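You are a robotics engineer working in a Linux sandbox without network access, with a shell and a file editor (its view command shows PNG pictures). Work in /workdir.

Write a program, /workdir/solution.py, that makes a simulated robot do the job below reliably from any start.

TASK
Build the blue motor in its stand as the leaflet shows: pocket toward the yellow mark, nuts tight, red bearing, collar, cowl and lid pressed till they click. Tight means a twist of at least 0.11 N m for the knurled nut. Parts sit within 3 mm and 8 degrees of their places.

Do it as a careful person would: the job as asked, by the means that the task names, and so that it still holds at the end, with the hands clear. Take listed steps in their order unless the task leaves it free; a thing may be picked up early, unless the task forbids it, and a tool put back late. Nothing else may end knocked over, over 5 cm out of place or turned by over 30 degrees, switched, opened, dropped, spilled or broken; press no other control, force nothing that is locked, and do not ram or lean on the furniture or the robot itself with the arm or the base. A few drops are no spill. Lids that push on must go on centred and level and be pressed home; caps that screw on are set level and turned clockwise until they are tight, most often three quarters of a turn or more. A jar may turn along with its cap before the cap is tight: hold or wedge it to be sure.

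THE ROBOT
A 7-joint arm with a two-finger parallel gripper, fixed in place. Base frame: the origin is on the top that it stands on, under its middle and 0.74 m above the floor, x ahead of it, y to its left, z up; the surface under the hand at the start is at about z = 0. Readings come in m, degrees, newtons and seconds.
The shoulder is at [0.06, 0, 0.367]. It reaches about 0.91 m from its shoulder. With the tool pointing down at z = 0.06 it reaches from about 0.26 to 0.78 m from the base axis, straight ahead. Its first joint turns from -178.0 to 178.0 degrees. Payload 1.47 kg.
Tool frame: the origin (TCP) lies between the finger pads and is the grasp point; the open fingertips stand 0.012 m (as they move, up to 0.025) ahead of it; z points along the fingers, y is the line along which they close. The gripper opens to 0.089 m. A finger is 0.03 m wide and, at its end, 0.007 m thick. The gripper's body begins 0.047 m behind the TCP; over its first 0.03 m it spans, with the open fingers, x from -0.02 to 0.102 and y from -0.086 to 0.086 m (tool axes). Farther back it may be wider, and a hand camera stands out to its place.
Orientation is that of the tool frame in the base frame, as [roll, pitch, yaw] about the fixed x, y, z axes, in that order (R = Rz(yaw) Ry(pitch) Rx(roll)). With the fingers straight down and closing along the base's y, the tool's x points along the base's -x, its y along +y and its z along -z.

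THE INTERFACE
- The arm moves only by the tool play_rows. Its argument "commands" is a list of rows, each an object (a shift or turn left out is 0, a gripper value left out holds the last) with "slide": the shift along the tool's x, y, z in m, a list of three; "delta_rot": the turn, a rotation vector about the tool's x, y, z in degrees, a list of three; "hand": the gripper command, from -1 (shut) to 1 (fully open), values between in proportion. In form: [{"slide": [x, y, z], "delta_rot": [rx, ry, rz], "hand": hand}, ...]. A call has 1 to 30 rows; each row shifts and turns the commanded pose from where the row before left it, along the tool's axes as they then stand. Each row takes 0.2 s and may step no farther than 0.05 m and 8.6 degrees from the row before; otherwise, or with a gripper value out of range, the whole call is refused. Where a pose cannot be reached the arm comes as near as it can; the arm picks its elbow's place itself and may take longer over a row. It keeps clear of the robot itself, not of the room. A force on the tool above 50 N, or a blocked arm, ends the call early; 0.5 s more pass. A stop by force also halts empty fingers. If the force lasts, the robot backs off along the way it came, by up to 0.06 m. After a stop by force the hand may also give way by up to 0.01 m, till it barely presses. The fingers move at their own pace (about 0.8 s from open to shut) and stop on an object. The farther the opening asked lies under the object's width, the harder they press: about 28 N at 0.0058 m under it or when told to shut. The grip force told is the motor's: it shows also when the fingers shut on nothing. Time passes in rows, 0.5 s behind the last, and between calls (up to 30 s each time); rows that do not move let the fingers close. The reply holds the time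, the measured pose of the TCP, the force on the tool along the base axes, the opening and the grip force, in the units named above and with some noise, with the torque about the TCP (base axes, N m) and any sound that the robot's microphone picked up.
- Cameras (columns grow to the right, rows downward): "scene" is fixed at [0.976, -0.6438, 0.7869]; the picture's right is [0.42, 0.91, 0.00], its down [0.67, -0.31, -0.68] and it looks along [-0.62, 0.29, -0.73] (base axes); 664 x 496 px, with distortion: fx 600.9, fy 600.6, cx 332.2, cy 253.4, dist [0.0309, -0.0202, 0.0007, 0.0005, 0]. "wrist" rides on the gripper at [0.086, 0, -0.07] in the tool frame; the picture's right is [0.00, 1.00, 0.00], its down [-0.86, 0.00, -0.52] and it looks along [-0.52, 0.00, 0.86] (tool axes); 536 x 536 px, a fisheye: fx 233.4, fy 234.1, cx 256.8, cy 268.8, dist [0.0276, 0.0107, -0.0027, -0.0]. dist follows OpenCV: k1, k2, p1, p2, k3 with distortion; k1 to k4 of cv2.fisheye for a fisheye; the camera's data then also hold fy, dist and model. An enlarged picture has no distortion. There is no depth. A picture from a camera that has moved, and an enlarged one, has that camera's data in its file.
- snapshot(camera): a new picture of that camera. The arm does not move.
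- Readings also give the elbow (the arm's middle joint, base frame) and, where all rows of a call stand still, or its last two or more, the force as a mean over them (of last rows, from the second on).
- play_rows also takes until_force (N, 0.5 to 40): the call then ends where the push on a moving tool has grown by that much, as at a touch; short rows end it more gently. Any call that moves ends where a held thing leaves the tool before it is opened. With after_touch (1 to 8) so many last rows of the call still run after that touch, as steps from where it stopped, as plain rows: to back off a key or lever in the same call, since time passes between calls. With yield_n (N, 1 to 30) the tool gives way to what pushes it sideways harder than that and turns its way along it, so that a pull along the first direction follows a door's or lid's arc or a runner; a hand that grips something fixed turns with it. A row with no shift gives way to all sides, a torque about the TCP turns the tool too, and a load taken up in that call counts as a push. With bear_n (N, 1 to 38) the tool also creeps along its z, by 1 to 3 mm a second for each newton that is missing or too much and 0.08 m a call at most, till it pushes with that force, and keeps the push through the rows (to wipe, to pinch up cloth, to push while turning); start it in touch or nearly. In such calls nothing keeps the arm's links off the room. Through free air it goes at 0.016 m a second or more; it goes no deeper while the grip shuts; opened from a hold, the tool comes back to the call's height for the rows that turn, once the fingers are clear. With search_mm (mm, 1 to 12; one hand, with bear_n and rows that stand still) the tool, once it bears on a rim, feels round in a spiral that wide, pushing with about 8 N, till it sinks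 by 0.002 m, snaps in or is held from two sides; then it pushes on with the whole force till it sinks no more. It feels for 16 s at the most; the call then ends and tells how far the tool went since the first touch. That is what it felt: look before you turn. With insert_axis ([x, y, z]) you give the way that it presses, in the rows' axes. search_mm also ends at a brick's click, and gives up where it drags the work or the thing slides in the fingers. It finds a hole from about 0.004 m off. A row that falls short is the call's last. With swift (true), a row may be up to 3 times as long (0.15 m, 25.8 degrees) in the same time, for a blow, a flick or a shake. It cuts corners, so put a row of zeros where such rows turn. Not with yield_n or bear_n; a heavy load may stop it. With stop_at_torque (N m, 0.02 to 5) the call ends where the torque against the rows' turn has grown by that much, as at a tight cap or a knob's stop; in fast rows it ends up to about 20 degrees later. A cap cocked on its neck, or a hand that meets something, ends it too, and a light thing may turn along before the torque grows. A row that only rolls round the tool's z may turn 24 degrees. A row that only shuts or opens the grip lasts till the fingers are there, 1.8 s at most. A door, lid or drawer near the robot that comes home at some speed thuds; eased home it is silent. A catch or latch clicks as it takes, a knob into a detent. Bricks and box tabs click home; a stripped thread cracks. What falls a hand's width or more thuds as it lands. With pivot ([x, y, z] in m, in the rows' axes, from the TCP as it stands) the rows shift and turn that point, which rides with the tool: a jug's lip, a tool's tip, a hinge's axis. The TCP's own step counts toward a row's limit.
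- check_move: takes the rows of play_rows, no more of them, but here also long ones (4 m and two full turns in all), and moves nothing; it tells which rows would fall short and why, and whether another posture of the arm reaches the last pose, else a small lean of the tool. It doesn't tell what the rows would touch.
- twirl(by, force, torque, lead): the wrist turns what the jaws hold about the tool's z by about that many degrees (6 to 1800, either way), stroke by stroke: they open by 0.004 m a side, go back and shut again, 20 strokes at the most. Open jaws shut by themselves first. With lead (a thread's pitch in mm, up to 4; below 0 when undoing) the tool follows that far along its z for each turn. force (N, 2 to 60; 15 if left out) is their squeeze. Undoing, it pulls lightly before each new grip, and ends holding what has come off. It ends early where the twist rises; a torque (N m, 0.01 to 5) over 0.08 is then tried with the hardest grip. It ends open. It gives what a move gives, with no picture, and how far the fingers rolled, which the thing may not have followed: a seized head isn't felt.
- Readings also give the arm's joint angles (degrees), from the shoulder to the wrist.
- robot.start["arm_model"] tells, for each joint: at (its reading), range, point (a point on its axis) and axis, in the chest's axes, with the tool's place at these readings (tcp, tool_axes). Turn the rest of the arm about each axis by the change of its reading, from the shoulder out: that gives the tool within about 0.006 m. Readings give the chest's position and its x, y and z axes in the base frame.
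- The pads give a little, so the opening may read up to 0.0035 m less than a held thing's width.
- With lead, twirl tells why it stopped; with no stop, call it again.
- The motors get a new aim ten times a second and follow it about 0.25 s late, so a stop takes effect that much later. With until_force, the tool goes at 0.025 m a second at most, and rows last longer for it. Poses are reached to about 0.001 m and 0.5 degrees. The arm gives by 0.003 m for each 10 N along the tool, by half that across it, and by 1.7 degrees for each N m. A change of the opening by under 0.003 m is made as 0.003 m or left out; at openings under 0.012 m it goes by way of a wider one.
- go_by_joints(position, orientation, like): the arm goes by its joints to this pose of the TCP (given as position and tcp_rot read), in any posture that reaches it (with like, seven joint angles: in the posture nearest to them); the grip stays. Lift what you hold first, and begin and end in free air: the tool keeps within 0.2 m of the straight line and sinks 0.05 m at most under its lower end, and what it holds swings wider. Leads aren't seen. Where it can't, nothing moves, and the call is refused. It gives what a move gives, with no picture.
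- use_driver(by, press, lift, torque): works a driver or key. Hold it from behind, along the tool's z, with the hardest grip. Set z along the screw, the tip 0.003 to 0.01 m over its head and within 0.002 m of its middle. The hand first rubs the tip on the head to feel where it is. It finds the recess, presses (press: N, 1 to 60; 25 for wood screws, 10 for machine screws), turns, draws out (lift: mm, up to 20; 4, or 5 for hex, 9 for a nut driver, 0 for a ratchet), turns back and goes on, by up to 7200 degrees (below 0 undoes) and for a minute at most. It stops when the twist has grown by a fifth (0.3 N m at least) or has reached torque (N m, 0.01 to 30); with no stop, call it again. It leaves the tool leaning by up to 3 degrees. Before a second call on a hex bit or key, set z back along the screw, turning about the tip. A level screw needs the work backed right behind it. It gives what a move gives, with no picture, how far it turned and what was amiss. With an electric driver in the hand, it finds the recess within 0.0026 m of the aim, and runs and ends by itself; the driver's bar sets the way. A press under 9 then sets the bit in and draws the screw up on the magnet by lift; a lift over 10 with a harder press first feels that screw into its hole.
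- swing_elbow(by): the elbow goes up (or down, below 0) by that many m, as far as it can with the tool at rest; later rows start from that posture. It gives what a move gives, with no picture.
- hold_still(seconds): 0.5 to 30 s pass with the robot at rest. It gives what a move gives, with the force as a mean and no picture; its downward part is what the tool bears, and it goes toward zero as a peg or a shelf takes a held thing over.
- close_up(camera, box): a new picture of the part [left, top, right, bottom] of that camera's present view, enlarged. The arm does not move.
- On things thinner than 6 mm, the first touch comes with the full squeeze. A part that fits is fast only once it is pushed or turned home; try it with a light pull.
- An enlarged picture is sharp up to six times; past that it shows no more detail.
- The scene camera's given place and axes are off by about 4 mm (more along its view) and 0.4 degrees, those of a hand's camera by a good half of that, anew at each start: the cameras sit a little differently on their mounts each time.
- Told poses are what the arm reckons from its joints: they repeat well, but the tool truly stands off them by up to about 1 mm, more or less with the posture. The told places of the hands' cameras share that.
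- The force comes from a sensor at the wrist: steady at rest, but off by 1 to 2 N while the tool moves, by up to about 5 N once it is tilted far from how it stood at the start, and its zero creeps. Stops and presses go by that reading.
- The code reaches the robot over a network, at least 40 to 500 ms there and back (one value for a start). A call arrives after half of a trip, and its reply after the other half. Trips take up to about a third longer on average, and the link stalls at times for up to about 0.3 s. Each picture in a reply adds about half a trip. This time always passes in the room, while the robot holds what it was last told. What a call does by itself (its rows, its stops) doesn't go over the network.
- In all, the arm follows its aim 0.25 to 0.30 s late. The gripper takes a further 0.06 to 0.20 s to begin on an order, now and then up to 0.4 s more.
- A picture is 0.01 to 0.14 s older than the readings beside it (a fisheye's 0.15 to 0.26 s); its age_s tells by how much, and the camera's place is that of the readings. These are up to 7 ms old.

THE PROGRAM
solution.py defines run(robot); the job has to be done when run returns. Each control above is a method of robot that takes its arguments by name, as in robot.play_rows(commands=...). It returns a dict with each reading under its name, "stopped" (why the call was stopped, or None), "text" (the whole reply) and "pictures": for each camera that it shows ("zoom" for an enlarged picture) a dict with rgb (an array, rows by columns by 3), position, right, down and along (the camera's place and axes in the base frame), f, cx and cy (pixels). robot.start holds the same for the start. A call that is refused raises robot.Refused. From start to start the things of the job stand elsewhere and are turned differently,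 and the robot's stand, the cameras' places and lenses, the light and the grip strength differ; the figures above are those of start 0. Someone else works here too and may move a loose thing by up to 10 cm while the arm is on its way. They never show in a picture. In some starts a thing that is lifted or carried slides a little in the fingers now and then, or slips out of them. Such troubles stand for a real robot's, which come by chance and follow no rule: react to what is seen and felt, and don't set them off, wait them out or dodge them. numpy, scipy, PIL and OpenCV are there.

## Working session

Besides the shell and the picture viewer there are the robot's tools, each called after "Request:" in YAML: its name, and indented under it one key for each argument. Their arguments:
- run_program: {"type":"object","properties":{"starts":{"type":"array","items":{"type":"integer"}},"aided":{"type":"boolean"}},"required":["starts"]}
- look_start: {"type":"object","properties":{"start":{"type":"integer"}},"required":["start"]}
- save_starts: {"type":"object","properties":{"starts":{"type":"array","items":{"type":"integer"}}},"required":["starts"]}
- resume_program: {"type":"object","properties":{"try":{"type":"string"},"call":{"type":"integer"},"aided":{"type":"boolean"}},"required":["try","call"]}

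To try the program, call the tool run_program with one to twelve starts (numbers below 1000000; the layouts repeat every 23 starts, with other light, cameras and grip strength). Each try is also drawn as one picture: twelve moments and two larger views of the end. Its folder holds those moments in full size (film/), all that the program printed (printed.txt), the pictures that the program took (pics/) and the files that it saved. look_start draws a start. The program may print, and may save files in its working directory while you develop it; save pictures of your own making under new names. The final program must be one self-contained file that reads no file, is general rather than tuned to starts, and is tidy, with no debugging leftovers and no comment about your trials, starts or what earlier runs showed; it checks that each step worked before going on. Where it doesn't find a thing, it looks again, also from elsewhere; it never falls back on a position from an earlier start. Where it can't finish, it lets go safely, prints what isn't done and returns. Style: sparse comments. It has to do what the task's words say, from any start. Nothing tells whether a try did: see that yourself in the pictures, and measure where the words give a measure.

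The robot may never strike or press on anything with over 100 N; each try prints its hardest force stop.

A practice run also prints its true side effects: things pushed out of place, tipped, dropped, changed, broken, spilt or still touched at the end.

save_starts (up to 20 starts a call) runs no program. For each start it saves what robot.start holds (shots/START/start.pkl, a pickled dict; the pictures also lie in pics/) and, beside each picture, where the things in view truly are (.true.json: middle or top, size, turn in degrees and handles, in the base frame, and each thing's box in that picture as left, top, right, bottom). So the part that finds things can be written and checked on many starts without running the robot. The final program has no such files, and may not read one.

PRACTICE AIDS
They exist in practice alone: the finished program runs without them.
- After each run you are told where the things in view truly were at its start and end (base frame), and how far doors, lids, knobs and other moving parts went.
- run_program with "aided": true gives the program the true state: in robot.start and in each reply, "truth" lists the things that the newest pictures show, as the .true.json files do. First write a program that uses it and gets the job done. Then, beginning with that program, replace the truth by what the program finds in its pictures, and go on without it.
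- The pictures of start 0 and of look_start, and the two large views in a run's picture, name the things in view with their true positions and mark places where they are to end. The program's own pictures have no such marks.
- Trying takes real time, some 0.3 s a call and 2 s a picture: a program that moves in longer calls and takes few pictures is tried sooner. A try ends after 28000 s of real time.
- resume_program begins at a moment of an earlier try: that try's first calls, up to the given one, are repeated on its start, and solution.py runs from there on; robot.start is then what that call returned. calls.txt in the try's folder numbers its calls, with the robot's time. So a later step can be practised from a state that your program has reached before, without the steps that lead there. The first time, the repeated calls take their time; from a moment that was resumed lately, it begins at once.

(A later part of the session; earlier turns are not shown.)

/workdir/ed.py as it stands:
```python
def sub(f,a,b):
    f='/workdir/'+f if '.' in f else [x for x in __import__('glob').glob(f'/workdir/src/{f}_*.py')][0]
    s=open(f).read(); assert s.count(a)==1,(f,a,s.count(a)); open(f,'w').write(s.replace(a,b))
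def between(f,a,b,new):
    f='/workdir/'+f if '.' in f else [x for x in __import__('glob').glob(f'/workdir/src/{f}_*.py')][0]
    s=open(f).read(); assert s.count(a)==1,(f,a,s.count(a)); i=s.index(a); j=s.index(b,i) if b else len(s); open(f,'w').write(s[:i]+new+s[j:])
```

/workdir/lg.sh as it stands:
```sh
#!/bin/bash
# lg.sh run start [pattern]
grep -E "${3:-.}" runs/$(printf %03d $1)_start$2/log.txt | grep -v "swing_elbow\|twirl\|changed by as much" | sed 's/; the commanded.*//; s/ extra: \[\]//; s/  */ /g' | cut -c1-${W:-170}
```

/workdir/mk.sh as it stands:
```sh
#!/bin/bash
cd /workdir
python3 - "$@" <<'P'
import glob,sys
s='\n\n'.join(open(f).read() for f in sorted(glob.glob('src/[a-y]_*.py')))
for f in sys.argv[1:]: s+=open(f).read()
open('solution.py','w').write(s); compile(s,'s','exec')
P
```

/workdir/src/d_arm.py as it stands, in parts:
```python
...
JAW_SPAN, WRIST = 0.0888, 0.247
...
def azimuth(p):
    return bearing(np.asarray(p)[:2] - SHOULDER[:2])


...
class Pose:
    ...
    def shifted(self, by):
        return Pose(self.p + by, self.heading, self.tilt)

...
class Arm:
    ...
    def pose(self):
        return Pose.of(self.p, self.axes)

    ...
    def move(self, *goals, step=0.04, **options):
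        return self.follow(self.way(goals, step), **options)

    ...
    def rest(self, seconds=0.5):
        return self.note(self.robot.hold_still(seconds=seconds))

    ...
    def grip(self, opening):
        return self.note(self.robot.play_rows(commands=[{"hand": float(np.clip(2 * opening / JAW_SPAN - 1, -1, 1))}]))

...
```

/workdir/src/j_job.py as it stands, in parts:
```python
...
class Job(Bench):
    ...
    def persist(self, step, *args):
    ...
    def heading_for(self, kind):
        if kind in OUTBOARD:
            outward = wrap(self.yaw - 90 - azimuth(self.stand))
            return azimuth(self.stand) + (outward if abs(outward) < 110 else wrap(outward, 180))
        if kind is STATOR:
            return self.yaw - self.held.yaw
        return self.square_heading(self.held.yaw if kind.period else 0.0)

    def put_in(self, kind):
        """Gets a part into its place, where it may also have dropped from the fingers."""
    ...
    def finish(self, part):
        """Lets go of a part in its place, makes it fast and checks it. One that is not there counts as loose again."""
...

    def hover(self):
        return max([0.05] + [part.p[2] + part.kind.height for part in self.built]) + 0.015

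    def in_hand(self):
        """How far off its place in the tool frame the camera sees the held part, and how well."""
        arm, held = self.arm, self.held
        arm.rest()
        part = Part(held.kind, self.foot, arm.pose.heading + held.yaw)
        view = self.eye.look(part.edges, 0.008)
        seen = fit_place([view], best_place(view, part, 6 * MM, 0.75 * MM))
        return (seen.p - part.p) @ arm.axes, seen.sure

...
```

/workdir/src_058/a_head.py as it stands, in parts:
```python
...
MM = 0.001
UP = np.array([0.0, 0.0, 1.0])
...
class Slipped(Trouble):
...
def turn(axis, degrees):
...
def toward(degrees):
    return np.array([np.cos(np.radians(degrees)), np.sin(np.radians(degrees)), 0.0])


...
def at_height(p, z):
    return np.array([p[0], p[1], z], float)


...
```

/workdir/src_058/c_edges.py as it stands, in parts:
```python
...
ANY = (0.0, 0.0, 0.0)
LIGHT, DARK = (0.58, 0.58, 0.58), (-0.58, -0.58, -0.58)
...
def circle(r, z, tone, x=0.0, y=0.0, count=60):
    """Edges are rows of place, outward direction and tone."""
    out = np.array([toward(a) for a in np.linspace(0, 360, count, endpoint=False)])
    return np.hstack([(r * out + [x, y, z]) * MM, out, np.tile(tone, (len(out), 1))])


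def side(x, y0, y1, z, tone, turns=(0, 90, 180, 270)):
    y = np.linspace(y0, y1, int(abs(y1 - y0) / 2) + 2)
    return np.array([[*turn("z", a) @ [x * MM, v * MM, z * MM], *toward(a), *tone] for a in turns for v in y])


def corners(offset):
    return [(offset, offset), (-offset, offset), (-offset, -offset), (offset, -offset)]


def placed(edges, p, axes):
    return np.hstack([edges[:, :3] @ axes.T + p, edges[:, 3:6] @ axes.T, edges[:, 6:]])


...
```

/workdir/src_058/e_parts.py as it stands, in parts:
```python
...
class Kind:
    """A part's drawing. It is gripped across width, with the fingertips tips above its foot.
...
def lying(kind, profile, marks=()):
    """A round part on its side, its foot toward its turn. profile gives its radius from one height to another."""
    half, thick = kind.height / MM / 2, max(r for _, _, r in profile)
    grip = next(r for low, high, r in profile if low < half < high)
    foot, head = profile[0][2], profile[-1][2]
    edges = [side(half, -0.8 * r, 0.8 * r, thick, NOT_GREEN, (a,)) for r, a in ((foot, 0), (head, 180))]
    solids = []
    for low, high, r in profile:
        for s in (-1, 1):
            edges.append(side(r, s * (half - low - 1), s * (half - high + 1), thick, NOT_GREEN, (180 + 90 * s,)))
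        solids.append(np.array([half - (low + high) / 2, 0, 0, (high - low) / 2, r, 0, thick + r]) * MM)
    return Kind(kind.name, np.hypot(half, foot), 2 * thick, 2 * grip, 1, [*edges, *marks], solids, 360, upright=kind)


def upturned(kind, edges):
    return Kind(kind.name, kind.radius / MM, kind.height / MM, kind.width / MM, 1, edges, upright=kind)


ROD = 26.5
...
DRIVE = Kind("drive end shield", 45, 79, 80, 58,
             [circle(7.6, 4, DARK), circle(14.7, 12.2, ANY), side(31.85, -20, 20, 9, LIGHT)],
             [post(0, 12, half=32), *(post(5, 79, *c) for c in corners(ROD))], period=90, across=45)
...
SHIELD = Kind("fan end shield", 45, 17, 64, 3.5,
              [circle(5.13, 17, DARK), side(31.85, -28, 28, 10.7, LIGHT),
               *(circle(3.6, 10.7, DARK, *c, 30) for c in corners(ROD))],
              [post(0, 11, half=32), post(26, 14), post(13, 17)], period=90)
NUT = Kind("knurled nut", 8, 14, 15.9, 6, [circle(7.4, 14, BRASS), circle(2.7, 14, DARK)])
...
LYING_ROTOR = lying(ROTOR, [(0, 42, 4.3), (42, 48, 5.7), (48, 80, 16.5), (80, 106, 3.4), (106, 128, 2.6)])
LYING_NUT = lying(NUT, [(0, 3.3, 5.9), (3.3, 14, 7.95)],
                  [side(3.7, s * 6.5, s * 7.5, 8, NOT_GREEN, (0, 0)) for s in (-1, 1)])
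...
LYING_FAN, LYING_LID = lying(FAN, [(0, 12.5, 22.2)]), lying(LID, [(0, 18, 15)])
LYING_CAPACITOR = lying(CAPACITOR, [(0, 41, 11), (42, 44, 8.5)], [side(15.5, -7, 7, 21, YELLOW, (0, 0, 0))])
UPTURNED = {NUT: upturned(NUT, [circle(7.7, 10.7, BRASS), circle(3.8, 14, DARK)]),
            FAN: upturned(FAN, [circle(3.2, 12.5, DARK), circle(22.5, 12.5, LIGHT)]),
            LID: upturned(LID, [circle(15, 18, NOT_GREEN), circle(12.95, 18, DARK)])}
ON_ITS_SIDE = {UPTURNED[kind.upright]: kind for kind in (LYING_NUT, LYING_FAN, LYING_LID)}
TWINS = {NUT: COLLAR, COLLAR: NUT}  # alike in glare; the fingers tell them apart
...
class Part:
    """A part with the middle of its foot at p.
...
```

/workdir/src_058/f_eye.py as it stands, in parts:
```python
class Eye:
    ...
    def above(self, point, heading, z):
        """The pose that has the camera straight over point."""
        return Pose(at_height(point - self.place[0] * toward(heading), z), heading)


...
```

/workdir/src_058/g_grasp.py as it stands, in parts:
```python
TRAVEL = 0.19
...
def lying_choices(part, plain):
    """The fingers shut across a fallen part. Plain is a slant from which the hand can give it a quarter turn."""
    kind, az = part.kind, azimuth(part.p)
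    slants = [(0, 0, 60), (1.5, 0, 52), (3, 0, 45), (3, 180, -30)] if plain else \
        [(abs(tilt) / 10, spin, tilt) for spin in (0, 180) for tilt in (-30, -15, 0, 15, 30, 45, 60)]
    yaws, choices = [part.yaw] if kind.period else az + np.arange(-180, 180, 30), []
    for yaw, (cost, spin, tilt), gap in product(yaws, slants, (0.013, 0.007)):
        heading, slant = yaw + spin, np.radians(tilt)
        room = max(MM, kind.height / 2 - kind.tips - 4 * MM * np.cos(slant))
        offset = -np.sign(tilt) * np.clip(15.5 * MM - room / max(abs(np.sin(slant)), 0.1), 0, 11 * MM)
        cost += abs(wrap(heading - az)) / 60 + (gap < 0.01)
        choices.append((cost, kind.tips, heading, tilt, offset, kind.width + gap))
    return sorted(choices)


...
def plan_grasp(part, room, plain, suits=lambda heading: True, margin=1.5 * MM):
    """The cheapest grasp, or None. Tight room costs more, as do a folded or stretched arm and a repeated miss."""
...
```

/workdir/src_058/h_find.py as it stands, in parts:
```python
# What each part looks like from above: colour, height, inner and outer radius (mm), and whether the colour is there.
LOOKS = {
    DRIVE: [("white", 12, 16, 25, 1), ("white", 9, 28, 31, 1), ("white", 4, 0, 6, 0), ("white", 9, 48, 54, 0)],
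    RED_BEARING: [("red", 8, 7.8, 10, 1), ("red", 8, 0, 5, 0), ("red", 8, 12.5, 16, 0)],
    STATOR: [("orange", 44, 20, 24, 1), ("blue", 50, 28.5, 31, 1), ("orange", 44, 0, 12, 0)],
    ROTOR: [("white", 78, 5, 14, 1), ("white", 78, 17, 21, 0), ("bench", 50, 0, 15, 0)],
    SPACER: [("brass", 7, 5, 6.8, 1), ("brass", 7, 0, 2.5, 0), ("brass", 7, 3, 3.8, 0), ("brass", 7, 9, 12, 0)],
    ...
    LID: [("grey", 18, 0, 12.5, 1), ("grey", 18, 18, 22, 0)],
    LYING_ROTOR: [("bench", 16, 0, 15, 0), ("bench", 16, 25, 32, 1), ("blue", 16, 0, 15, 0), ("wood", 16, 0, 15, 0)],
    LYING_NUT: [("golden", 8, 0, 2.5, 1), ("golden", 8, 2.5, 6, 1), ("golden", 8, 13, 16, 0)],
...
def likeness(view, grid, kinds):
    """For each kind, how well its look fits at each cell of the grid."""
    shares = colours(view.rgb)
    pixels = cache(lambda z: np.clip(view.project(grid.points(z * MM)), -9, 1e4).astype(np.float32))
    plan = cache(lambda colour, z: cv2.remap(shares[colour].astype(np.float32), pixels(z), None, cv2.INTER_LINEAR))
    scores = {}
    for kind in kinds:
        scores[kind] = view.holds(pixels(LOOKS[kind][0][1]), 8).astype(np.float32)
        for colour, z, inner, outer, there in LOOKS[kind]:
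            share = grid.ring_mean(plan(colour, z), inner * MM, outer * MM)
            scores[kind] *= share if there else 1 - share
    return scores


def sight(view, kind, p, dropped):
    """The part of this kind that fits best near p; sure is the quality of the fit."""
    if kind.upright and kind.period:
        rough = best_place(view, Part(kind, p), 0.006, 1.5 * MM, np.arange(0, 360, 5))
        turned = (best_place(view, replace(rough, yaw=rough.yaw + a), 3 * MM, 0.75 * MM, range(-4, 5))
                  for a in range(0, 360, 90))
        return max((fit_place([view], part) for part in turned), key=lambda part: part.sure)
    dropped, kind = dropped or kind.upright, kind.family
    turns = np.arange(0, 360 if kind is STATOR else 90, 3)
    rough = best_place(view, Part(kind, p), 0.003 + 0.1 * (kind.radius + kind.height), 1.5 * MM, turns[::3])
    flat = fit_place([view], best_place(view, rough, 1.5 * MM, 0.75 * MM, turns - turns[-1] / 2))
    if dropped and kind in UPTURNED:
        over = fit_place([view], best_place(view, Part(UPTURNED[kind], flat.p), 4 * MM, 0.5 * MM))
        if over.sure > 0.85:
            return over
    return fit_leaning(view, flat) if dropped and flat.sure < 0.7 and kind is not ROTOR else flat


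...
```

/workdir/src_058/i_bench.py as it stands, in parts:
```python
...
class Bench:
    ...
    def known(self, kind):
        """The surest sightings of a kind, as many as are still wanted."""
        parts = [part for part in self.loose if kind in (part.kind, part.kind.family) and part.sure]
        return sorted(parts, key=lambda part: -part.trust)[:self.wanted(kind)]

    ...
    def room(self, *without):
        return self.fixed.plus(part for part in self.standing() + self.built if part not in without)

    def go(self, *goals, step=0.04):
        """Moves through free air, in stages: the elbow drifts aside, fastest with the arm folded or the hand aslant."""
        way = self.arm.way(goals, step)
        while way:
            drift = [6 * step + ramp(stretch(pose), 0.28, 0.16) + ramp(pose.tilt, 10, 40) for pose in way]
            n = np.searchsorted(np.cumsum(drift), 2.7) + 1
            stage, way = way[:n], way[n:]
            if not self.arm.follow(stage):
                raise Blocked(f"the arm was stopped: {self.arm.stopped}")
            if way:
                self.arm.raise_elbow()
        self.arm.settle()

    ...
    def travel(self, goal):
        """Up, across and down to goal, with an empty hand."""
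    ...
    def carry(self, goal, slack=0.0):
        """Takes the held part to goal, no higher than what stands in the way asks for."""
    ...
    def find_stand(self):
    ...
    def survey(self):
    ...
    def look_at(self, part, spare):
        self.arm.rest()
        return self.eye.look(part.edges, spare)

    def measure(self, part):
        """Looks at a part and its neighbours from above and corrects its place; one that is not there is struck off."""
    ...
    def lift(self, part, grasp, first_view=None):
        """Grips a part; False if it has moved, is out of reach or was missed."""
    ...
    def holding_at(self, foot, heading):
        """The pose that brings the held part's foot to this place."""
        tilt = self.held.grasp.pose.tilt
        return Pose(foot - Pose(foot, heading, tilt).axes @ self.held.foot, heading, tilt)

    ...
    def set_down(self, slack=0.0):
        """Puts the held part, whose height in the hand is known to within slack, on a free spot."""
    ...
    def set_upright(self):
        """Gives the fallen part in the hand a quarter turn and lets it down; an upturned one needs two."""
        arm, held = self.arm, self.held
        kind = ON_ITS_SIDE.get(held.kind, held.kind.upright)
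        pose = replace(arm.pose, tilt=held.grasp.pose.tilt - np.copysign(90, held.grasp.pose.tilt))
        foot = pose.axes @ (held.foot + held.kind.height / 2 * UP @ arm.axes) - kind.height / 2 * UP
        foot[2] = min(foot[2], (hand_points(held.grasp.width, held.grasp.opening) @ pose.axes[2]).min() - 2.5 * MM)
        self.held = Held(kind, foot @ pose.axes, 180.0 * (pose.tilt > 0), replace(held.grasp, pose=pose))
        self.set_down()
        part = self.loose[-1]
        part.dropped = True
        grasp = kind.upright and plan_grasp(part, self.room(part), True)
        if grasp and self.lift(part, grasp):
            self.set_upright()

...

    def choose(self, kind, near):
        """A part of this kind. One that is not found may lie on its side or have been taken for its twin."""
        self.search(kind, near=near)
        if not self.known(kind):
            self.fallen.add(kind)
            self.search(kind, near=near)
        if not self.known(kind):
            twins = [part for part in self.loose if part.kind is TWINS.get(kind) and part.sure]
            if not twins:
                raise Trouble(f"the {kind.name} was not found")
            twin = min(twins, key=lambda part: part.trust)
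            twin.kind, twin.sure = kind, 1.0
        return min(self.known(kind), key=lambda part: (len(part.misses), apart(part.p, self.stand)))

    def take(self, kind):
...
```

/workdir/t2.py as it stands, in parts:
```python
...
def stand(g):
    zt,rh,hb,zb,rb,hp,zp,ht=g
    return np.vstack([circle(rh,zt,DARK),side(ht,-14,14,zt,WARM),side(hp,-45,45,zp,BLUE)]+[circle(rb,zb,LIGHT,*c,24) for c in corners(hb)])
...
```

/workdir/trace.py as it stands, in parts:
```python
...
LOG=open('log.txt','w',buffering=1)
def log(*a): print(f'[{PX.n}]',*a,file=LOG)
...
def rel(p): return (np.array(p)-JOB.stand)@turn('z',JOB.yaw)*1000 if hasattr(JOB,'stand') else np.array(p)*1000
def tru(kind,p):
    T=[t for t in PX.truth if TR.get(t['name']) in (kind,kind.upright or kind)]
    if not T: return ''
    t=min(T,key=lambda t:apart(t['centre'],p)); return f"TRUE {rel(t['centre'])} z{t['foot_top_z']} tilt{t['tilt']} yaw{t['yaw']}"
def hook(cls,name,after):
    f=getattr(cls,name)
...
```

```bash
cd /workdir && PYTHONPATH=. python3 - <<'P'
from ed import *
sub('e','''    return Kind(kind.name, np.hypot(half, foot), 2 * thick, 2 * grip, 1, [*edges, *marks], solids, 360, upright=kind)''',
'''    return Kind(kind.name, np.hypot(half, foot), 2 * thick, 2 * grip, max(1, 2 * thick - 44), [*edges, *marks], solids,
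                period=360, upright=kind)''')
sub('e','''    return Kind(kind.name, kind.radius / MM, kind.height / MM, kind.width / MM, 1, edges, upright=kind)''',
'''    sizes = np.array([kind.radius, kind.height, kind.width]) / MM
    return Kind(kind.name, *sizes, 1, edges, kind.solids, kind.period, upright=kind)''')
sub('e','''UPTURNED = {NUT:''','''LYING_SHIELD = lying(SHIELD, [(0, 17, 32)])
LYING_DRIVE = Kind(DRIVE.name, 55, 64, 58, 42,
                   [placed(edges, -2 * MM * UP, turn("y", -3)) for edges in (
                       side(39.5, -30, 30, 64, LIGHT, (0,)), side(31, -22, 22, 64, DARK, (0,)),
                       *(side(ROD + r, s * -26, s * 32, 58.5, tone, (180 - 90 * s,))
                         for s in (-1, 1) for r, tone in ((1.8, LIGHT), (-1.8, DARK))))],
                   [np.array([0, 0, 0, 40, 32, 0, 64]) * MM], period=360, upright=DRIVE)
UPTURNED = {SHIELD: upturned(SHIELD, [circle(11.2, 17, ANY), circle(27.4, 17, ANY), side(31.85, -28, 28, 14.2, LIGHT),
                                      *(circle(3.6, 14.2, DARK, *c, 20) for c in corners(ROD))]),
            NUT:''')
sub('e','for kind in (LYING_NUT, LYING_FAN, LYING_LID)}','for kind in (LYING_SHIELD, LYING_NUT, LYING_FAN, LYING_LID)}')
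sub('g','yaws, choices = [part.yaw] if kind.period else az + np.arange(-180, 180, 30), []','yaws, choices = (part.yaw if kind.period else az) + np.arange(0, 360, kind.period or 30), []')
sub('h','and whether the colour is there.','and the share of it in that ring.')
sub('h','''    LYING_ROTOR: [''','''    LYING_DRIVE: [("white", 58, 24, 42, 0.3), ("white", 58, 0, 16, 0), ("white", 58, 52, 60, 0)],
    LYING_ROTOR: [''')
sub('h','''        for colour, z, inner, outer, there in LOOKS[kind]:''','''        for colour, z, inner, outer, due in LOOKS[kind]:''')
sub('h','scores[kind] *= share if there else 1 - share','scores[kind] *= np.minimum(share / due, 1) if due else 1 - share')
sub('h','if kind.upright and kind.period:','if kind.upright and kind not in ON_ITS_SIDE:')
sub('h','Part(UPTURNED[kind], flat.p), 4 * MM','Part(UPTURNED[kind], flat.p, flat.yaw), 4 * MM')
sub('j','''    def hover(self):
        return max([0.05] + [part.p[2] + part.kind.height for part in self.built]) + 0.015

''','')
sub('i','''    def go(self, *goals''','''    def hover(self):
        return max([0.05] + [part.p[2] + part.kind.height for part in self.built]) + 0.015

    def go(self, *goals''')
sub('i','''        part = Part(held.kind, self.foot, arm.pose.heading + held.yaw)
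        self.held, arm.holding = None, 0.0
''','''        part = Part(held.kind, self.foot, arm.pose.heading + held.yaw, dropped=held.kind.family in self.fallen)
        self.held, arm.holding = None, 0.0
''')
sub('i','''        part.dropped = True
''','')
sub('i','''    def choose(self, kind, near):
        """A part of this kind. One that is not found may lie on its side or have been taken for its twin."""
''','''    def look_on_stand(self, kind):
        """A wide part that fell on the stand or the motor may have stayed there."""
        self.travel(self.eye.above(self.stand, azimuth(self.stand), TRAVEL + 0.03))
        view = self.look_at(Part(kind, at_height(self.stand, self.hover())), 0.015)
        seen = max((sight(view, kind, at_height(self.stand, z), True) for z in np.arange(0.04, self.hover(), 0.003)),
                   key=lambda part: part.sure)
        if seen.sure > 0.65:
            self.loose.append(replace(seen, dropped=True))

    def choose(self, kind, near):
        """A part of this kind. One that is not found may lie on its side or have been taken for its twin."""
        if kind in self.fallen and kind.width > 0.05 and not self.known(kind):
            self.look_on_stand(kind)
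''')
P
cat >> trace.py <<'P'
hook(Bench,'look_on_stand',lambda s,r,k:log('on stand',k.name,[(rel(p.p),round(p.sure,2),p.lean) for p in s.known(k)],tru(k,s.stand)))
P
cat mkx.py; grep -n "" runs/058_start629/calls.txt | sed -n 80,84p | cut -c1-150
```

```text
"""mkx.py RUN START exp.py : solution = src + trace + restored calibration + experiment(job)"""
import sys,pickle,subprocess,numpy as np
r,s,f=sys.argv[1:4]
stand,yaw,(mount,bias),gain,lp,ly=pickle.load(open(f'runs/{int(r):03d}_start{s}/cal.pkl','rb'))
A=lambda x:'np.array(%r)'%np.array(x).tolist()
open('v/_x.py','w').write(f'''
def restore(robot,built=()):
    job=Job(robot); job.stand,job.yaw={A(stand)},{float(yaw)}; e=job.eye; e.mount,e.bias,e.gain={A(mount)},{A(bias)},{A(gain)}
    job.fixed=Room(np.vstack([ROBOT_SOLIDS,Part(STAND,job.stand,job.yaw).solids]),{A(lp)},{float(ly)})
    job.frame=Part(DRIVE,job.stand,job.yaw); job.shaft=job.stand; job.pocket=job.stand-0.0495*toward(job.yaw+90)
    for k in built: job.built.append(Part(k,job.place_of(k),job.yaw))
    return job
'''+open(f).read()+'''
def run(robot):
    global PX
    PX=Proxy(robot)
    if 'wrist' not in robot.start.get('pictures',{}): PX.start=dict(robot.start,pictures=robot.snapshot(camera='wrist')['pictures']); PX.n+=1
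    try: experiment(PX)
    except Exception: traceback.print_exc(file=LOG); print(traceback.format_exc()[-600:])
''')
subprocess.run(['./mk.sh','trace.py','v/_x.py'])
80:80 97.4 s play_rows
81:81 101.9 s play_rows
82:82 103.7 s play_rows
83:83 105.9 s hold_still
84:84 107.2 s play_rows
```

```bash
cd /workdir && cat > exp14.py <<'P'


def drop_at(job,off,z):
    h=job.heading_for(job.held.kind)
    job.carry(job.holding_at(at_height(job.stand+off,max(z,job.hover())),h)); a=job.arm
    a.move(job.holding_at(at_height(job.stand+off,z),h),step=0.005,until_force=5)
    a.holding=0; a.grip(JAW_SPAN); a.rest(1.0); a.move(a.pose.shifted(0.09*UP)); a.grip(0)
    raise Slipped('test')
def build(job):
    job.find_stand(); job.frame=Part(DRIVE,job.stand,job.yaw); job.survey(); job.persist(job.clear_stand)
    R=np.random.default_rng(int(job.stand[0]*1e7))
    def flip():
        job.take(SHIELD); job.set_down(); part=job.loose[-1]; job.measure(part)
        job.fallen.add(SHIELD); part.kind=UPTURNED[SHIELD]
        g=plan_grasp(part,job.room(part),True)
        if g and job.lift(part,g): job.set_upright()
        else: log('no flip')
    job.persist(flip)
    def back(): job.take(SHIELD); job.in_hand(); job.set_down()
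    job.persist(back)
    E=[(R.uniform(0.045,0.06)*toward(job.yaw+R.choice([0,180])+R.uniform(-20,20)),0.065),(0.011*toward(R.uniform(0,360)),0.055)]
    def step():
        if E: job.take(DRIVE); drop_at(job,*E.pop(0))
        job.put_in(DRIVE)
    job.persist(step); job.finish(job.built[-1])
def build2(s):
    try: build(s)
    except Exception: traceback.print_exc(file=LOG); raise
Job.build=build2
P
./mk.sh trace.py exp14.py; awk 'length>120' src/*.py
```

```text
(no output)
```

Request:
run_program:
  starts: [700,701,702,703,704,705]
  aided: true

```text
start 700: the program ran to its end; ended at 636 s after 538 calls; force stops 0; side effects: none; picture: runs/059_start700/film.png
truly, at the start (base frame, m): drive end shield middle [0.244, -0.387, 0.04], turned 150.0 degrees; blue motor stator middle [0.127, -0.331, 0.025], turned -87.0 degrees; cage rotor middle [0.426, -0.212, 0.064], turned -37.0 degrees; bearing spacer middle [0.405, -0.508, 0.004], turned 40.0 degrees; green sealed bearing middle [0.434, -0.474, 0.004], turned 70.0 degrees; fan end shield middle [0.658, -0.528, 0.009], turned 62.0 degrees; cooling fan middle [0.543, -0.607, 0.006], turned -75.0 degrees; little yellow capacitor middle [0.403, -0.404, 0.022], turned 146.0 degrees; red sealed bearing middle [0.343, -0.175, 0.004], turned 92.0 degrees; knurled nut middle [0.295, -0.154, 0.007], turned -138.0 degrees; knurled nut middle [0.397, -0.256, 0.007], turned 45.0 degrees; knurled nut middle [0.193, -0.264, 0.007], turned -47.0 degrees; knurled nut middle [0.286, -0.455, 0.007], turned -57.0 degrees; fan collar middle [0.579, -0.408, 0.004], turned 63.0 degrees; blue fan cowl middle [0.321, -0.52, 0.018], turned 80.0 degrees; pocket lid middle [0.232, -0.286, 0.009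], turned 153.0 degrees
truly, at the end (base frame, m): drive end shield middle [0.244, -0.387, 0.04], turned 150.0 degrees; blue motor stator middle [0.127, -0.331, 0.025], turned -87.0 degrees; cage rotor middle [0.426, -0.212, 0.064], turned -37.0 degrees; bearing spacer middle [0.405, -0.508, 0.004], turned 40.0 degrees; green sealed bearing middle [0.434, -0.474, 0.004], turned 70.0 degrees; fan end shield middle [0.389, -0.565, 0.032], turned -60.0 degrees; cooling fan middle [0.543, -0.607, 0.006], turned -75.0 degrees; little yellow capacitor middle [0.403, -0.404, 0.022], turned 146.0 degrees; red sealed bearing middle [0.343, -0.175, 0.004], turned 92.0 degrees; knurled nut middle [0.295, -0.154, 0.007], turned -138.0 degrees; knurled nut middle [0.507, -0.258, 0.007], turned 53.0 degrees; knurled nut middle [0.193, -0.264, 0.007], turned -47.0 degrees; knurled nut middle [0.286, -0.455, 0.007], turned -57.0 degrees; fan collar middle [0.579, -0.408, 0.004], turned 63.0 degrees; blue fan cowl middle [0.321, -0.52, 0.018], turned 80.0 degrees; pocket lid middle [0.24, -0.227, 0.009], turned 161.0 degrees
Stopped: the fan end shield was not found. Not done: drive end shield, red bearing, stator, rotor, spacer, green bearing, fan end shield, knurled nut, fan, collar, cowl, capacitor, lid
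built 0 calls 538 real 436 cpu 105

start 701: the program ran to its end; ended at 459 s after 304 calls; force stops 0; side effects: none; picture: runs/059_start701/film.png
truly, at the start (base frame, m): drive end shield middle [0.232, -0.117, 0.04], turned 49.0 degrees; blue motor stator middle [0.464, 0.093, 0.025], turned 126.0 degrees; cage rotor middle [0.587, -0.096, 0.064], turned -2.0 degrees; bearing spacer middle [0.349, 0.122, 0.004], turned 53.0 degrees; green sealed bearing middle [0.685, -0.108, 0.004], turned 19.0 degrees; fan end shield middle [0.762, -0.026, 0.009], turned 87.0 degrees; cooling fan middle [0.757, -0.136, 0.006], turned -31.0 degrees; little yellow capacitor middle [0.506, -0.053, 0.022], turned -62.0 degrees; red sealed bearing middle [0.467, -0.126, 0.004], turned -143.0 degrees; knurled nut middle [0.431, -0.044, 0.007], turned 37.0 degrees; knurled nut middle [0.639, -0.004, 0.007], turned -69.0 degrees; knurled nut middle [0.317, -0.038, 0.007], turned -175.0 degrees; knurled nut middle [0.64, 0.159, 0.007], turned 130.0 degrees; fan collar middle [0.383, -0.126, 0.004], turned -169.0 degrees; blue fan cowl middle [0.895, -0.098, 0.018], turned 104.0 degrees; pocket lid middle [0.275, 0.097, 0.009], turned -14.0 degrees
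truly, at the end (base frame, m): drive end shield middle [0.232, -0.117, 0.04], turned 49.0 degrees; blue motor stator middle [0.464, 0.093, 0.025], turned 126.0 degrees; cage rotor middle [0.587, -0.096, 0.064], turned -2.0 degrees; bearing spacer middle [0.349, 0.122, 0.004], turned 53.0 degrees; green sealed bearing middle [0.685, -0.108, 0.004], turned 19.0 degrees; fan end shield middle [0.468, 0.174, 0.009], turned 77.0 degrees; cooling fan middle [0.757, -0.136, 0.006], turned -31.0 degrees; little yellow capacitor middle [0.415, 0.01, 0.022], turned -53.0 degrees; red sealed bearing middle [0.467, -0.126, 0.004], turned -143.0 degrees; knurled nut middle [0.431, -0.044, 0.007], turned 37.0 degrees; knurled nut middle [0.67, -0.005, 0.007], turned -69.0 degrees; knurled nut middle [0.317, -0.038, 0.007], turned -175.0 degrees; knurled nut middle [0.64, 0.159, 0.007], turned 130.0 degrees; fan collar middle [0.383, -0.126, 0.004], turned -169.0 degrees; blue fan cowl middle [0.895, -0.098, 0.018], turned 104.0 degrees; pocket lid middle [0.275, 0.097, 0.009], turned -14.0 degrees
Stopped: the arm was stopped: out of reach. Not done: drive end shield, red bearing, stator, rotor, spacer, green bearing, fan end shield, knurled nut, fan, collar, cowl, capacitor, lid
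built 0 calls 304 real 222 cpu 38

start 702: the program ran to its end; ended at 514 s after 366 calls; force stops 0; side effects: none; picture: runs/059_start702/film.png
truly, at the start (base frame, m): drive end shield middle [0.335, 0.336, 0.04], turned 43.0 degrees; blue motor stator middle [0.227, 0.241, 0.025], turned -38.0 degrees; cage rotor middle [0.437, 0.685, 0.064], turned 29.0 degrees; bearing spacer middle [0.471, 0.49, 0.004], turned 1.0 degrees; green sealed bearing middle [0.236, 0.6, 0.004], turned -132.0 degrees; fan end shield middle [0.415, 0.376, 0.009], turned -52.0 degrees; cooling fan middle [0.602, 0.531, 0.006], turned -44.0 degrees; little yellow capacitor middle [0.031, 0.434, 0.022], turned 10.0 degrees; red sealed bearing middle [0.392, 0.537, 0.004], turned 11.0 degrees; knurled nut middle [0.178, 0.505, 0.007], turned -173.0 degrees; knurled nut middle [0.57, 0.485, 0.007], turned 62.0 degrees; knurled nut middle [0.19, 0.319, 0.007], turned 35.0 degrees; knurled nut middle [0.242, 0.39, 0.007], turned 160.0 degrees; fan collar middle [0.461, 0.339, 0.004], turned 142.0 degrees; blue fan cowl middle [0.532, 0.58, 0.018], turned 146.0 degrees; pocket lid middle [0.176, 0.372, 0.009], turned 101.0 degrees
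truly, at the end (base frame, m): drive end shield middle [0.301, 0.478, 0.08], turned 45.0 degrees; blue motor stator middle [0.227, 0.241, 0.025], turned -38.0 degrees; cage rotor middle [0.437, 0.685, 0.064], turned 29.0 degrees; bearing spacer middle [0.471, 0.49, 0.004], turned 1.0 degrees; green sealed bearing middle [0.236, 0.6, 0.004], turned -132.0 degrees; fan end shield middle [0.492, 0.414, 0.009], turned -63.0 degrees; cooling fan middle [0.602, 0.531, 0.006], turned -44.0 degrees; little yellow capacitor middle [0.031, 0.434, 0.022], turned 10.0 degrees; red sealed bearing middle [0.392, 0.537, 0.004], turned 11.0 degrees; knurled nut middle [0.178, 0.505, 0.007], turned -173.0 degrees; knurled nut middle [0.57, 0.485, 0.007], turned 62.0 degrees; knurled nut middle [0.19, 0.319, 0.007], turned 35.0 degrees; knurled nut middle [0.216, 0.379, 0.007], turned 119.0 degrees; fan collar middle [0.461, 0.339, 0.004], turned 142.0 degrees; blue fan cowl middle [0.532, 0.58, 0.018], turned 146.0 degrees; pocket lid middle [0.179, 0.364, 0.009], turned 97.0 degrees
built 1 calls 366 real 296 cpu 56

start 703: the program ran to its end; ended at 749 s after 499 calls; force stops 0; side effects: none; picture: runs/059_start703/film.png
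truly, at the start (base frame, m): drive end shield middle [0.158, -0.322, 0.04], turned -92.0 degrees; blue motor stator middle [0.171, -0.185, 0.025], turned 12.0 degrees; cage rotor middle [0.717, -0.206, 0.064], turned -93.0 degrees; bearing spacer middle [0.281, -0.142, 0.004], turned -53.0 degrees; green sealed bearing middle [0.531, -0.305, 0.004], turned 123.0 degrees; fan end shield middle [0.452, -0.027, 0.009], turned 0.0 degrees; cooling fan middle [0.341, -0.189, 0.006], turned 143.0 degrees; little yellow capacitor middle [0.3, -0.294, 0.022], turned -87.0 degrees; red sealed bearing middle [0.219, -0.038, 0.004], turned -41.0 degrees; knurled nut middle [0.358, -0.123, 0.007], turned 128.0 degrees; knurled nut middle [0.329, -0.068, 0.007], turned 167.0 degrees; knurled nut middle [0.526, -0.216, 0.007], turned 145.0 degrees; knurled nut middle [0.739, -0.357, 0.007], turned -109.0 degrees; fan collar middle [0.49, -0.254, 0.004], turned 120.0 degrees; blue fan cowl middle [0.747, -0.29, 0.018], turned -164.0 degrees; pocket lid middle [0.314, -0.024, 0.009], turned 6.0 degrees
truly, at the end (base frame, m): drive end shield middle [0.45, -0.175, 0.08], turned -90.0 degrees; blue motor stator middle [0.171, -0.185, 0.025], turned 12.0 degrees; cage rotor middle [0.717, -0.206, 0.064], turned -93.0 degrees; bearing spacer middle [0.281, -0.142, 0.004], turned -53.0 degrees; green sealed bearing middle [0.531, -0.305, 0.004], turned 123.0 degrees; fan end shield middle [0.406, -0.355, 0.009], turned 131.0 degrees; cooling fan middle [0.304, -0.21, 0.006], turned 102.0 degrees; little yellow capacitor middle [0.3, -0.294, 0.022], turned -87.0 degrees; red sealed bearing middle [0.219, -0.038, 0.004], turned -41.0 degrees; knurled nut middle [0.358, -0.123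, 0.007], turned 128.0 degrees; knurled nut middle [0.329, -0.068, 0.007], turned 167.0 degrees; knurled nut middle [0.57, -0.22, 0.007], turned 146.0 degrees; knurled nut middle [0.739, -0.357, 0.007], turned -109.0 degrees; fan collar middle [0.465, -0.295, 0.004], turned 115.0 degrees; blue fan cowl middle [0.747, -0.29, 0.018], turned -164.0 degrees; pocket lid middle [0.314, -0.024, 0.009], turned 6.0 degrees
built 1 calls 499 real 468 cpu 119

start 704: the program ran to its end; ended at 1200 s after 881 calls; force stops 0; side effects: none; picture: runs/059_start704/film.png
truly, at the start (base frame, m): drive end shield middle [0.328, -0.132, 0.04], turned -48.0 degrees; blue motor stator middle [0.11, -0.18, 0.025], turned 146.0 degrees; cage rotor middle [0.658, 0.011, 0.064], turned -19.0 degrees; bearing spacer middle [0.419, -0.244, 0.004], turned -42.0 degrees; green sealed bearing middle [0.227, -0.157, 0.004], turned 144.0 degrees; fan end shield middle [0.684, -0.296, 0.009], turned -176.0 degrees; cooling fan middle [0.678, -0.168, 0.006], turned 10.0 degrees; little yellow capacitor middle [0.192, -0.015, 0.022], turned 172.0 degrees; red sealed bearing middle [0.524, -0.03, 0.004], turned -108.0 degrees; knurled nut middle [0.288, -0.006, 0.007], turned 64.0 degrees; knurled nut middle [0.208, -0.243, 0.007], turned -171.0 degrees; knurled nut middle [0.379, -0.226, 0.007], turned -152.0 degrees; knurled nut middle [0.445, -0.285, 0.007], turned -94.0 degrees; fan collar middle [0.429, -0.321, 0.004], turned -103.0 degrees; blue fan cowl middle [0.825, -0.265, 0.018], turned 110.0 degrees; pocket lid middle [0.544, -0.23, 0.009], turned -128.0 degrees
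truly, at the end (base frame, m): drive end shield middle [0.459, -0.131, 0.086], turned -88.0 degrees; blue motor stator middle [0.11, -0.18, 0.025], turned 146.0 degrees; cage rotor middle [0.658, 0.011, 0.064], turned -19.0 degrees; bearing spacer middle [0.419, -0.244, 0.004], turned -42.0 degrees; green sealed bearing middle [0.227, -0.157, 0.004], turned 144.0 degrees; fan end shield middle [0.345, -0.305, 0.009], turned 157.0 degrees; cooling fan middle [0.678, -0.168, 0.006], turned 10.0 degrees; little yellow capacitor middle [0.192, -0.015, 0.022], turned 172.0 degrees; red sealed bearing middle [0.524, -0.03, 0.004], turned -108.0 degrees; knurled nut middle [0.288, -0.006, 0.007], turned 64.0 degrees; knurled nut middle [0.208, -0.243, 0.007], turned -171.0 degrees; knurled nut middle [0.379, -0.226, 0.007], turned -152.0 degrees; knurled nut middle [0.445, -0.285, 0.007], turned -94.0 degrees; fan collar middle [0.429, -0.321, 0.004], turned -103.0 degrees; blue fan cowl middle [0.825, -0.265, 0.018], turned 110.0 degrees; pocket lid middle [0.544, -0.23, 0.009], turned -128.0 degrees
Stopped: the drive end shield could not be picked up. Not done: drive end shield, red bearing, stator, rotor, spacer, green bearing, fan end shield, knurled nut, fan, collar, cowl, capacitor, lid
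built 0 calls 881 real 912 cpu 340

start 705: the program ran to its end; ended at 425 s after 262 calls; force stops 0; side effects: none; picture: runs/059_start705/film.png
truly, at the start (base frame, m): drive end shield middle [0.172, -0.39, 0.04], turned -82.0 degrees; blue motor stator middle [0.273, -0.306, 0.025], turned -93.0 degrees; cage rotor middle [0.49, -0.154, 0.064], turned -152.0 degrees; bearing spacer middle [0.52, -0.302, 0.004], turned 56.0 degrees; green sealed bearing middle [0.442, -0.342, 0.004], turned -39.0 degrees; fan end shield middle [0.726, -0.219, 0.009], turned -171.0 degrees; cooling fan middle [0.359, -0.205, 0.006], turned 179.0 degrees; little yellow capacitor middle [0.299, -0.143, 0.022], turned 123.0 degrees; red sealed bearing middle [0.545, -0.352, 0.004], turned -46.0 degrees; knurled nut middle [0.08, -0.328, 0.007], turned 51.0 degrees; knurled nut middle [0.492, -0.427, 0.007], turned -87.0 degrees; knurled nut middle [0.617, -0.269, 0.007], turned -141.0 degrees; knurled nut middle [0.199, -0.215, 0.007], turned 40.0 degrees; fan collar middle [0.714, -0.322, 0.004], turned -100.0 degrees; blue fan cowl middle [0.803, -0.318, 0.018], turned 137.0 degrees; pocket lid middle [0.532, -0.053, 0.009], turned -145.0 degrees
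truly, at the end (base frame, m): drive end shield middle [0.45, -0.224, 0.08], turned -90.0 degrees; blue motor stator middle [0.273, -0.306, 0.025], turned -93.0 degrees; cage rotor middle [0.49, -0.154, 0.064], turned -152.0 degrees; bearing spacer middle [0.599, -0.318, 0.004], turned 47.0 degrees; green sealed bearing middle [0.442, -0.342, 0.004], turned -39.0 degrees; fan end shield middle [0.705, -0.09, 0.009], turned -160.0 degrees; cooling fan middle [0.269, -0.21, 0.006], turned 168.0 degrees; little yellow capacitor middle [0.299, -0.143, 0.022], turned 123.0 degrees; red sealed bearing middle [0.545, -0.352, 0.004], turned -46.0 degrees; knurled nut middle [0.08, -0.328, 0.007], turned 51.0 degrees; knurled nut middle [0.492, -0.427, 0.007], turned -87.0 degrees; knurled nut middle [0.617, -0.269, 0.007], turned -141.0 degrees; knurled nut middle [0.199, -0.215, 0.007], turned 40.0 degrees; fan collar middle [0.714, -0.322, 0.004], turned -100.0 degrees; blue fan cowl middle [0.803, -0.318, 0.018], turned 137.0 degrees; pocket lid middle [0.532, -0.053, 0.009], turned -145.0 degrees
built 1 calls 262 real 246 cpu 50
```

```bash
cd /workdir && for s in 700 701 702 703 704 705; do echo == $s; W=175 ./lg.sh 59 $s "TROUBLE|after|on stand|no flip|fan end|drive|\*|set_down" | grep -v "in hand\|locate\|survey" | awk '/fan end/{f=1} f' | head -${N:-19}; done | cut -c1-175 | head -75
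```

```text
== 700
[112] measure fan end shield [388.7 67.1 0. ] 0.97 TRUE [388.6 66.5 9. ] z[0.0, 0.017] tilt0 yaw62.0
[122] lift fan end shield [388.7 67. 0. ] cost 6.0 tilt 30 roll 13 w 63.9 [-14.1 -0. 22.9] 
[136] set_down [226.3 164.7 0. ]
[142] measure fan end shield [225.4 165.1 0. ] 1.00 TRUE [225.3 164.9 9. ] z[0.0, 0.017] tilt0 yaw72.0
[154] lift fan end shield [225.4 165.1 0. ] cost 0.2 tilt 0 roll 13 w 63.9 [ 0.6 -0. 24.1] 
[159] set_down [224.8 164.6 0. ]
[164] measure fan end shield [224.8 164.8 0. ] 1.00 TRUE [224.6 164.2 9. ] z[0.0, 0.017] tilt0 yaw72.0
[174] lift fan end shield [224.8 164.8 0. ] cost 4.3 tilt -30 roll -76 w 63.9 [12.5 0. 24.3] 
[176] * play_rows {} stopped in row 5: the held thing left the tool
[176] TROUBLE Slipped('a part slipped out of the fingers') fan end shield [215.5 180.1 39. ]
[186] after TRUE [224.6 165.6 9. ] z[0.0, 0.017] tilt0 yaw74.0
[191] measure fan end shield [224.2 165.5 0. ] 0.98 TRUE [224.6 165.6 9. ] z[0.0, 0.017] tilt0 yaw74.0
[202] lift fan end shield [224.2 165.6 0. ] cost 0.3 tilt 0 roll 15 w 63.9 [-0.5 0. 23.8] 
[207] set_down [225.6 164.9 0. ]
[212] measure fan end shield [225.7 164.8 0. ] 1.00 TRUE [225.3 164.9 9. ] z[0.0, 0.017] tilt0 yaw74.0
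[219] lift fan end shield [225.7 164.8 0. ] cost 4.2 tilt -30 roll -74 w 63.9 [12.5 -0. 23.9] 
[235] set_down [ 225.1 -135.7 0. ]
[248] lift fan end shield [ 225.1 -135.7 0. ] cost 5.3 tilt -30 roll -76 w 63.9 [15.8 0. 42.3] 
[260] set_down [ 224.5 -149.9 0. ]
== 701
[106] measure fan end shield [211.8 -50.9 0. ] 1.00 TRUE [212. -51. 9.] z[0.0, 0.017] tilt0 yaw87.0
[118] lift fan end shield [211.9 -50.9 0. ] cost 0.0 tilt 0 roll -1 w 64.0 [ 0.1 -0. 23.6] 
[124] set_down [ 14.7 135.4 0. ]
[129] measure fan end shield [ 14.3 134.9 0. ] 1.00 TRUE [ 14.9 134.8 9. ] z[0.0, 0.017] tilt0 yaw106.0
[139] lift fan end shield [ 14.3 134.9 0. ] cost 3.0 tilt -30 roll -2 w 64.0 [11.1 -0. 23.5] 
[152] set_down [-119.8 149.9 0. ]
[165] lift fan end shield [-119.8 149.9 0. ] cost 4.0 tilt -30 roll -61 w 64.0 [16.1 0. 42.9] 
[175] set_down [-90.4 149.7 0. ]
[186] measure fan end shield UPTURNED [-82.5 148.8 0. ] 1.00 TRUE [-82.2 148.7 9. ] z[0.0, 0.017] tilt180 yaw77.0
[191] * play_rows {} out of reach, approached as far as the arm can: row 2 (row 2: the arm would meet the robot's body; short by 0.006 m and 5.0 degrees)
[191] TROUBLE Blocked('the arm was stopped: out of reach') None None
[197] after None
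[202] measure fan end shield UPTURNED [-82.3 148.6 0. ] 1.00 TRUE [-82.2 148.7 9. ] z[0.0, 0.017] tilt180 yaw77.0
[209] * play_rows {} out of reach, approached as far as the arm can: row 1 (row 1: the arm would meet the robot's body; short by 0.009 m and 8.0 degrees)
[209] TROUBLE Blocked('the arm was stopped: out of reach') None None
[215] after None
[220] measure fan end shield UPTURNED [-82.3 148.8 0. ] 1.00 TRUE [-82.2 148.7 9. ] z[0.0, 0.017] tilt180 yaw77.0
[225] * play_rows {} out of reach, approached as far as the arm can: row 2 (row 2: the arm would meet the robot's body; short by 0.004 m and 3.0 degrees)
[225] TROUBLE Blocked('the arm was stopped: out of reach') None None
== 702
[70] measure fan end shield [ 9.5 -152.5 0. ] 0.99 TRUE [ 9.9 -152.9 9. ] z[0.0, 0.017] tilt0 yaw-52.0
[81] lift fan end shield [ 9.5 -152.5 0. ] cost 4.0 tilt 0 roll -8 w 64.0 [ 0.2 0. 23.9] 
[87] set_down [ 90.4 -179.8 0. ]
[92] measure fan end shield [ 90.1 -179.9 0. ] 1.00 TRUE [ 90.5 -179.7 9. ] z[0.0, 0.017] tilt0 yaw-54.0
[107] lift fan end shield [ 90.1 -179.9 0. ] cost 1.4 tilt 60 roll 83 w 64.0 [-17.1 -0. 21.2] 
[116] set_down [ 89.7 -180.5 0. ]
[125] lift fan end shield [ 89.7 -180.5 0. ] cost 1.3 tilt 60 roll 80 w 64.0 [-31.8 -0. 32.2] 
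[136] set_down [ 90. -181.1 0. ]
[143] measure fan end shield UPTURNED [ 89.9 -180.4 0. ] 1.00 TRUE [ 90.5 -181.2 9. ] z[0.0, 0.017] tilt180 yaw121.0 extra: [('rotor', 0.3, [134.0, -221.0])]
[154] lift fan end shield [ 89.9 -180.4 0. ] cost 1.3 tilt 60 roll 78 w 64.0 [-16.9 0. 21. ] 
[163] set_down [ 89.5 -180.4 0. ]
[172] lift fan end shield [ 89.5 -180.4 0. ] cost 1.2 tilt 60 roll 76 w 64.0 [-31.5 -0. 32.5] 
[183] set_down [ 90.4 -179.1 0. ]
[190] measure fan end shield [ 90.1 -178.9 0. ] 1.00 TRUE [ 90.5 -179.7 9. ] z[0.0, 0.017] tilt0 yaw-63.0 extra: [('rotor', 0.31, [134.0, -221.0])]
[202] lift fan end shield [ 90.2 -178.9 0. ] cost 0.3 tilt 0 roll -17 w 64.0 [-0.6 -0. 24. ] 
[209] set_down [ 90.2 -179.8 0. ]
[214] measure drive end shield [ -75.6 -124.5 0. ] 0.96 TRUE [ -74.9 -124.6 40. ] z[0.0, 0.079] tilt0 yaw43.0 extra: [('rotor', 0.31, [134.0, -221.0])]
[223] lift drive end shield [ -75.5 -124.6 0. ] cost 0.6 tilt 0 roll 38 w 79.5 [ 0.6 -0. 73.9] 
[230] TROUBLE Slipped('test') drive end shield [-47.3 7.9 155.2]
== 703
[112] measure fan end shield [ 1.7 148.2 0. ] 0.97 TRUE [ 2.2 148. 9. ] z[0.0, 0.017] tilt0 yaw0.0 extra: [('rotor', 0.37, [-48.0, -22.0]), ('rotor', 0.45, [-59.0, -35.0])]
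[124] lift fan end shield [ 1.7 148.2 0. ] cost 0.1 tilt 0 roll 4 w 64.0 [ 0.2 -0. 24. ] 
[132] set_down [195.2 -90.1 0. ]
[137] measure fan end shield [195.5 -89.7 0. ] 1.00 TRUE [195.8 -90.3 9. ] z[0.0, 0.017] tilt0 yaw-20.0 extra: [('rotor', 0.37, [-48.0, -22.0]), ('rotor', 0.45, [-59.0, -35.0]
[146] lift fan end shield [195.5 -89.7 0. ] cost 1.6 tilt 52 roll 5 w 64.0 [-16.1 0. 21. ] 
[151] * play_rows {} stopped in row 13: the held thing left the tool
[151] TROUBLE Slipped('a part slipped out of the fingers') fan end shield [ 148.1 -169.7 23.2]
[161] after TRUE [ 122.7 -151.2 9. ] z[0.0, 0.017] tilt0 yaw-19.0
[166] measure fan end shield [ 123. -151.2 0. ] 0.95 TRUE [ 122.7 -151.2 9. ] z[0.0, 0.017] tilt0 yaw-19.0 extra: [('rotor', 0.37, [-48.0, -22.0]), ('rotor', 0.45, [-59.0, -35
[175] lift fan end shield [ 123. -151.2 0. ] cost 0.2 tilt 0 roll 14 w 64.0 [-0.3 0. 22.8] 
[180] set_down [ 165.4 -165.2 0. ]
[185] measure fan end shield [ 165.5 -164.8 0. ] 1.00 TRUE [ 165.7 -165.3 9. ] z[0.0, 0.017] tilt0 yaw-18.0 extra: [('rotor', 0.37, [-48.0, -22.0]), ('rotor', 0.45, [-59.0, -3
[195] lift fan end shield [ 165.5 -164.8 0. ] cost 0.2 tilt 60 roll 14 w 64.0 [-15.4 0. 21.1] 
[205] set_down [ -44.4 -180.2 0. ]
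```

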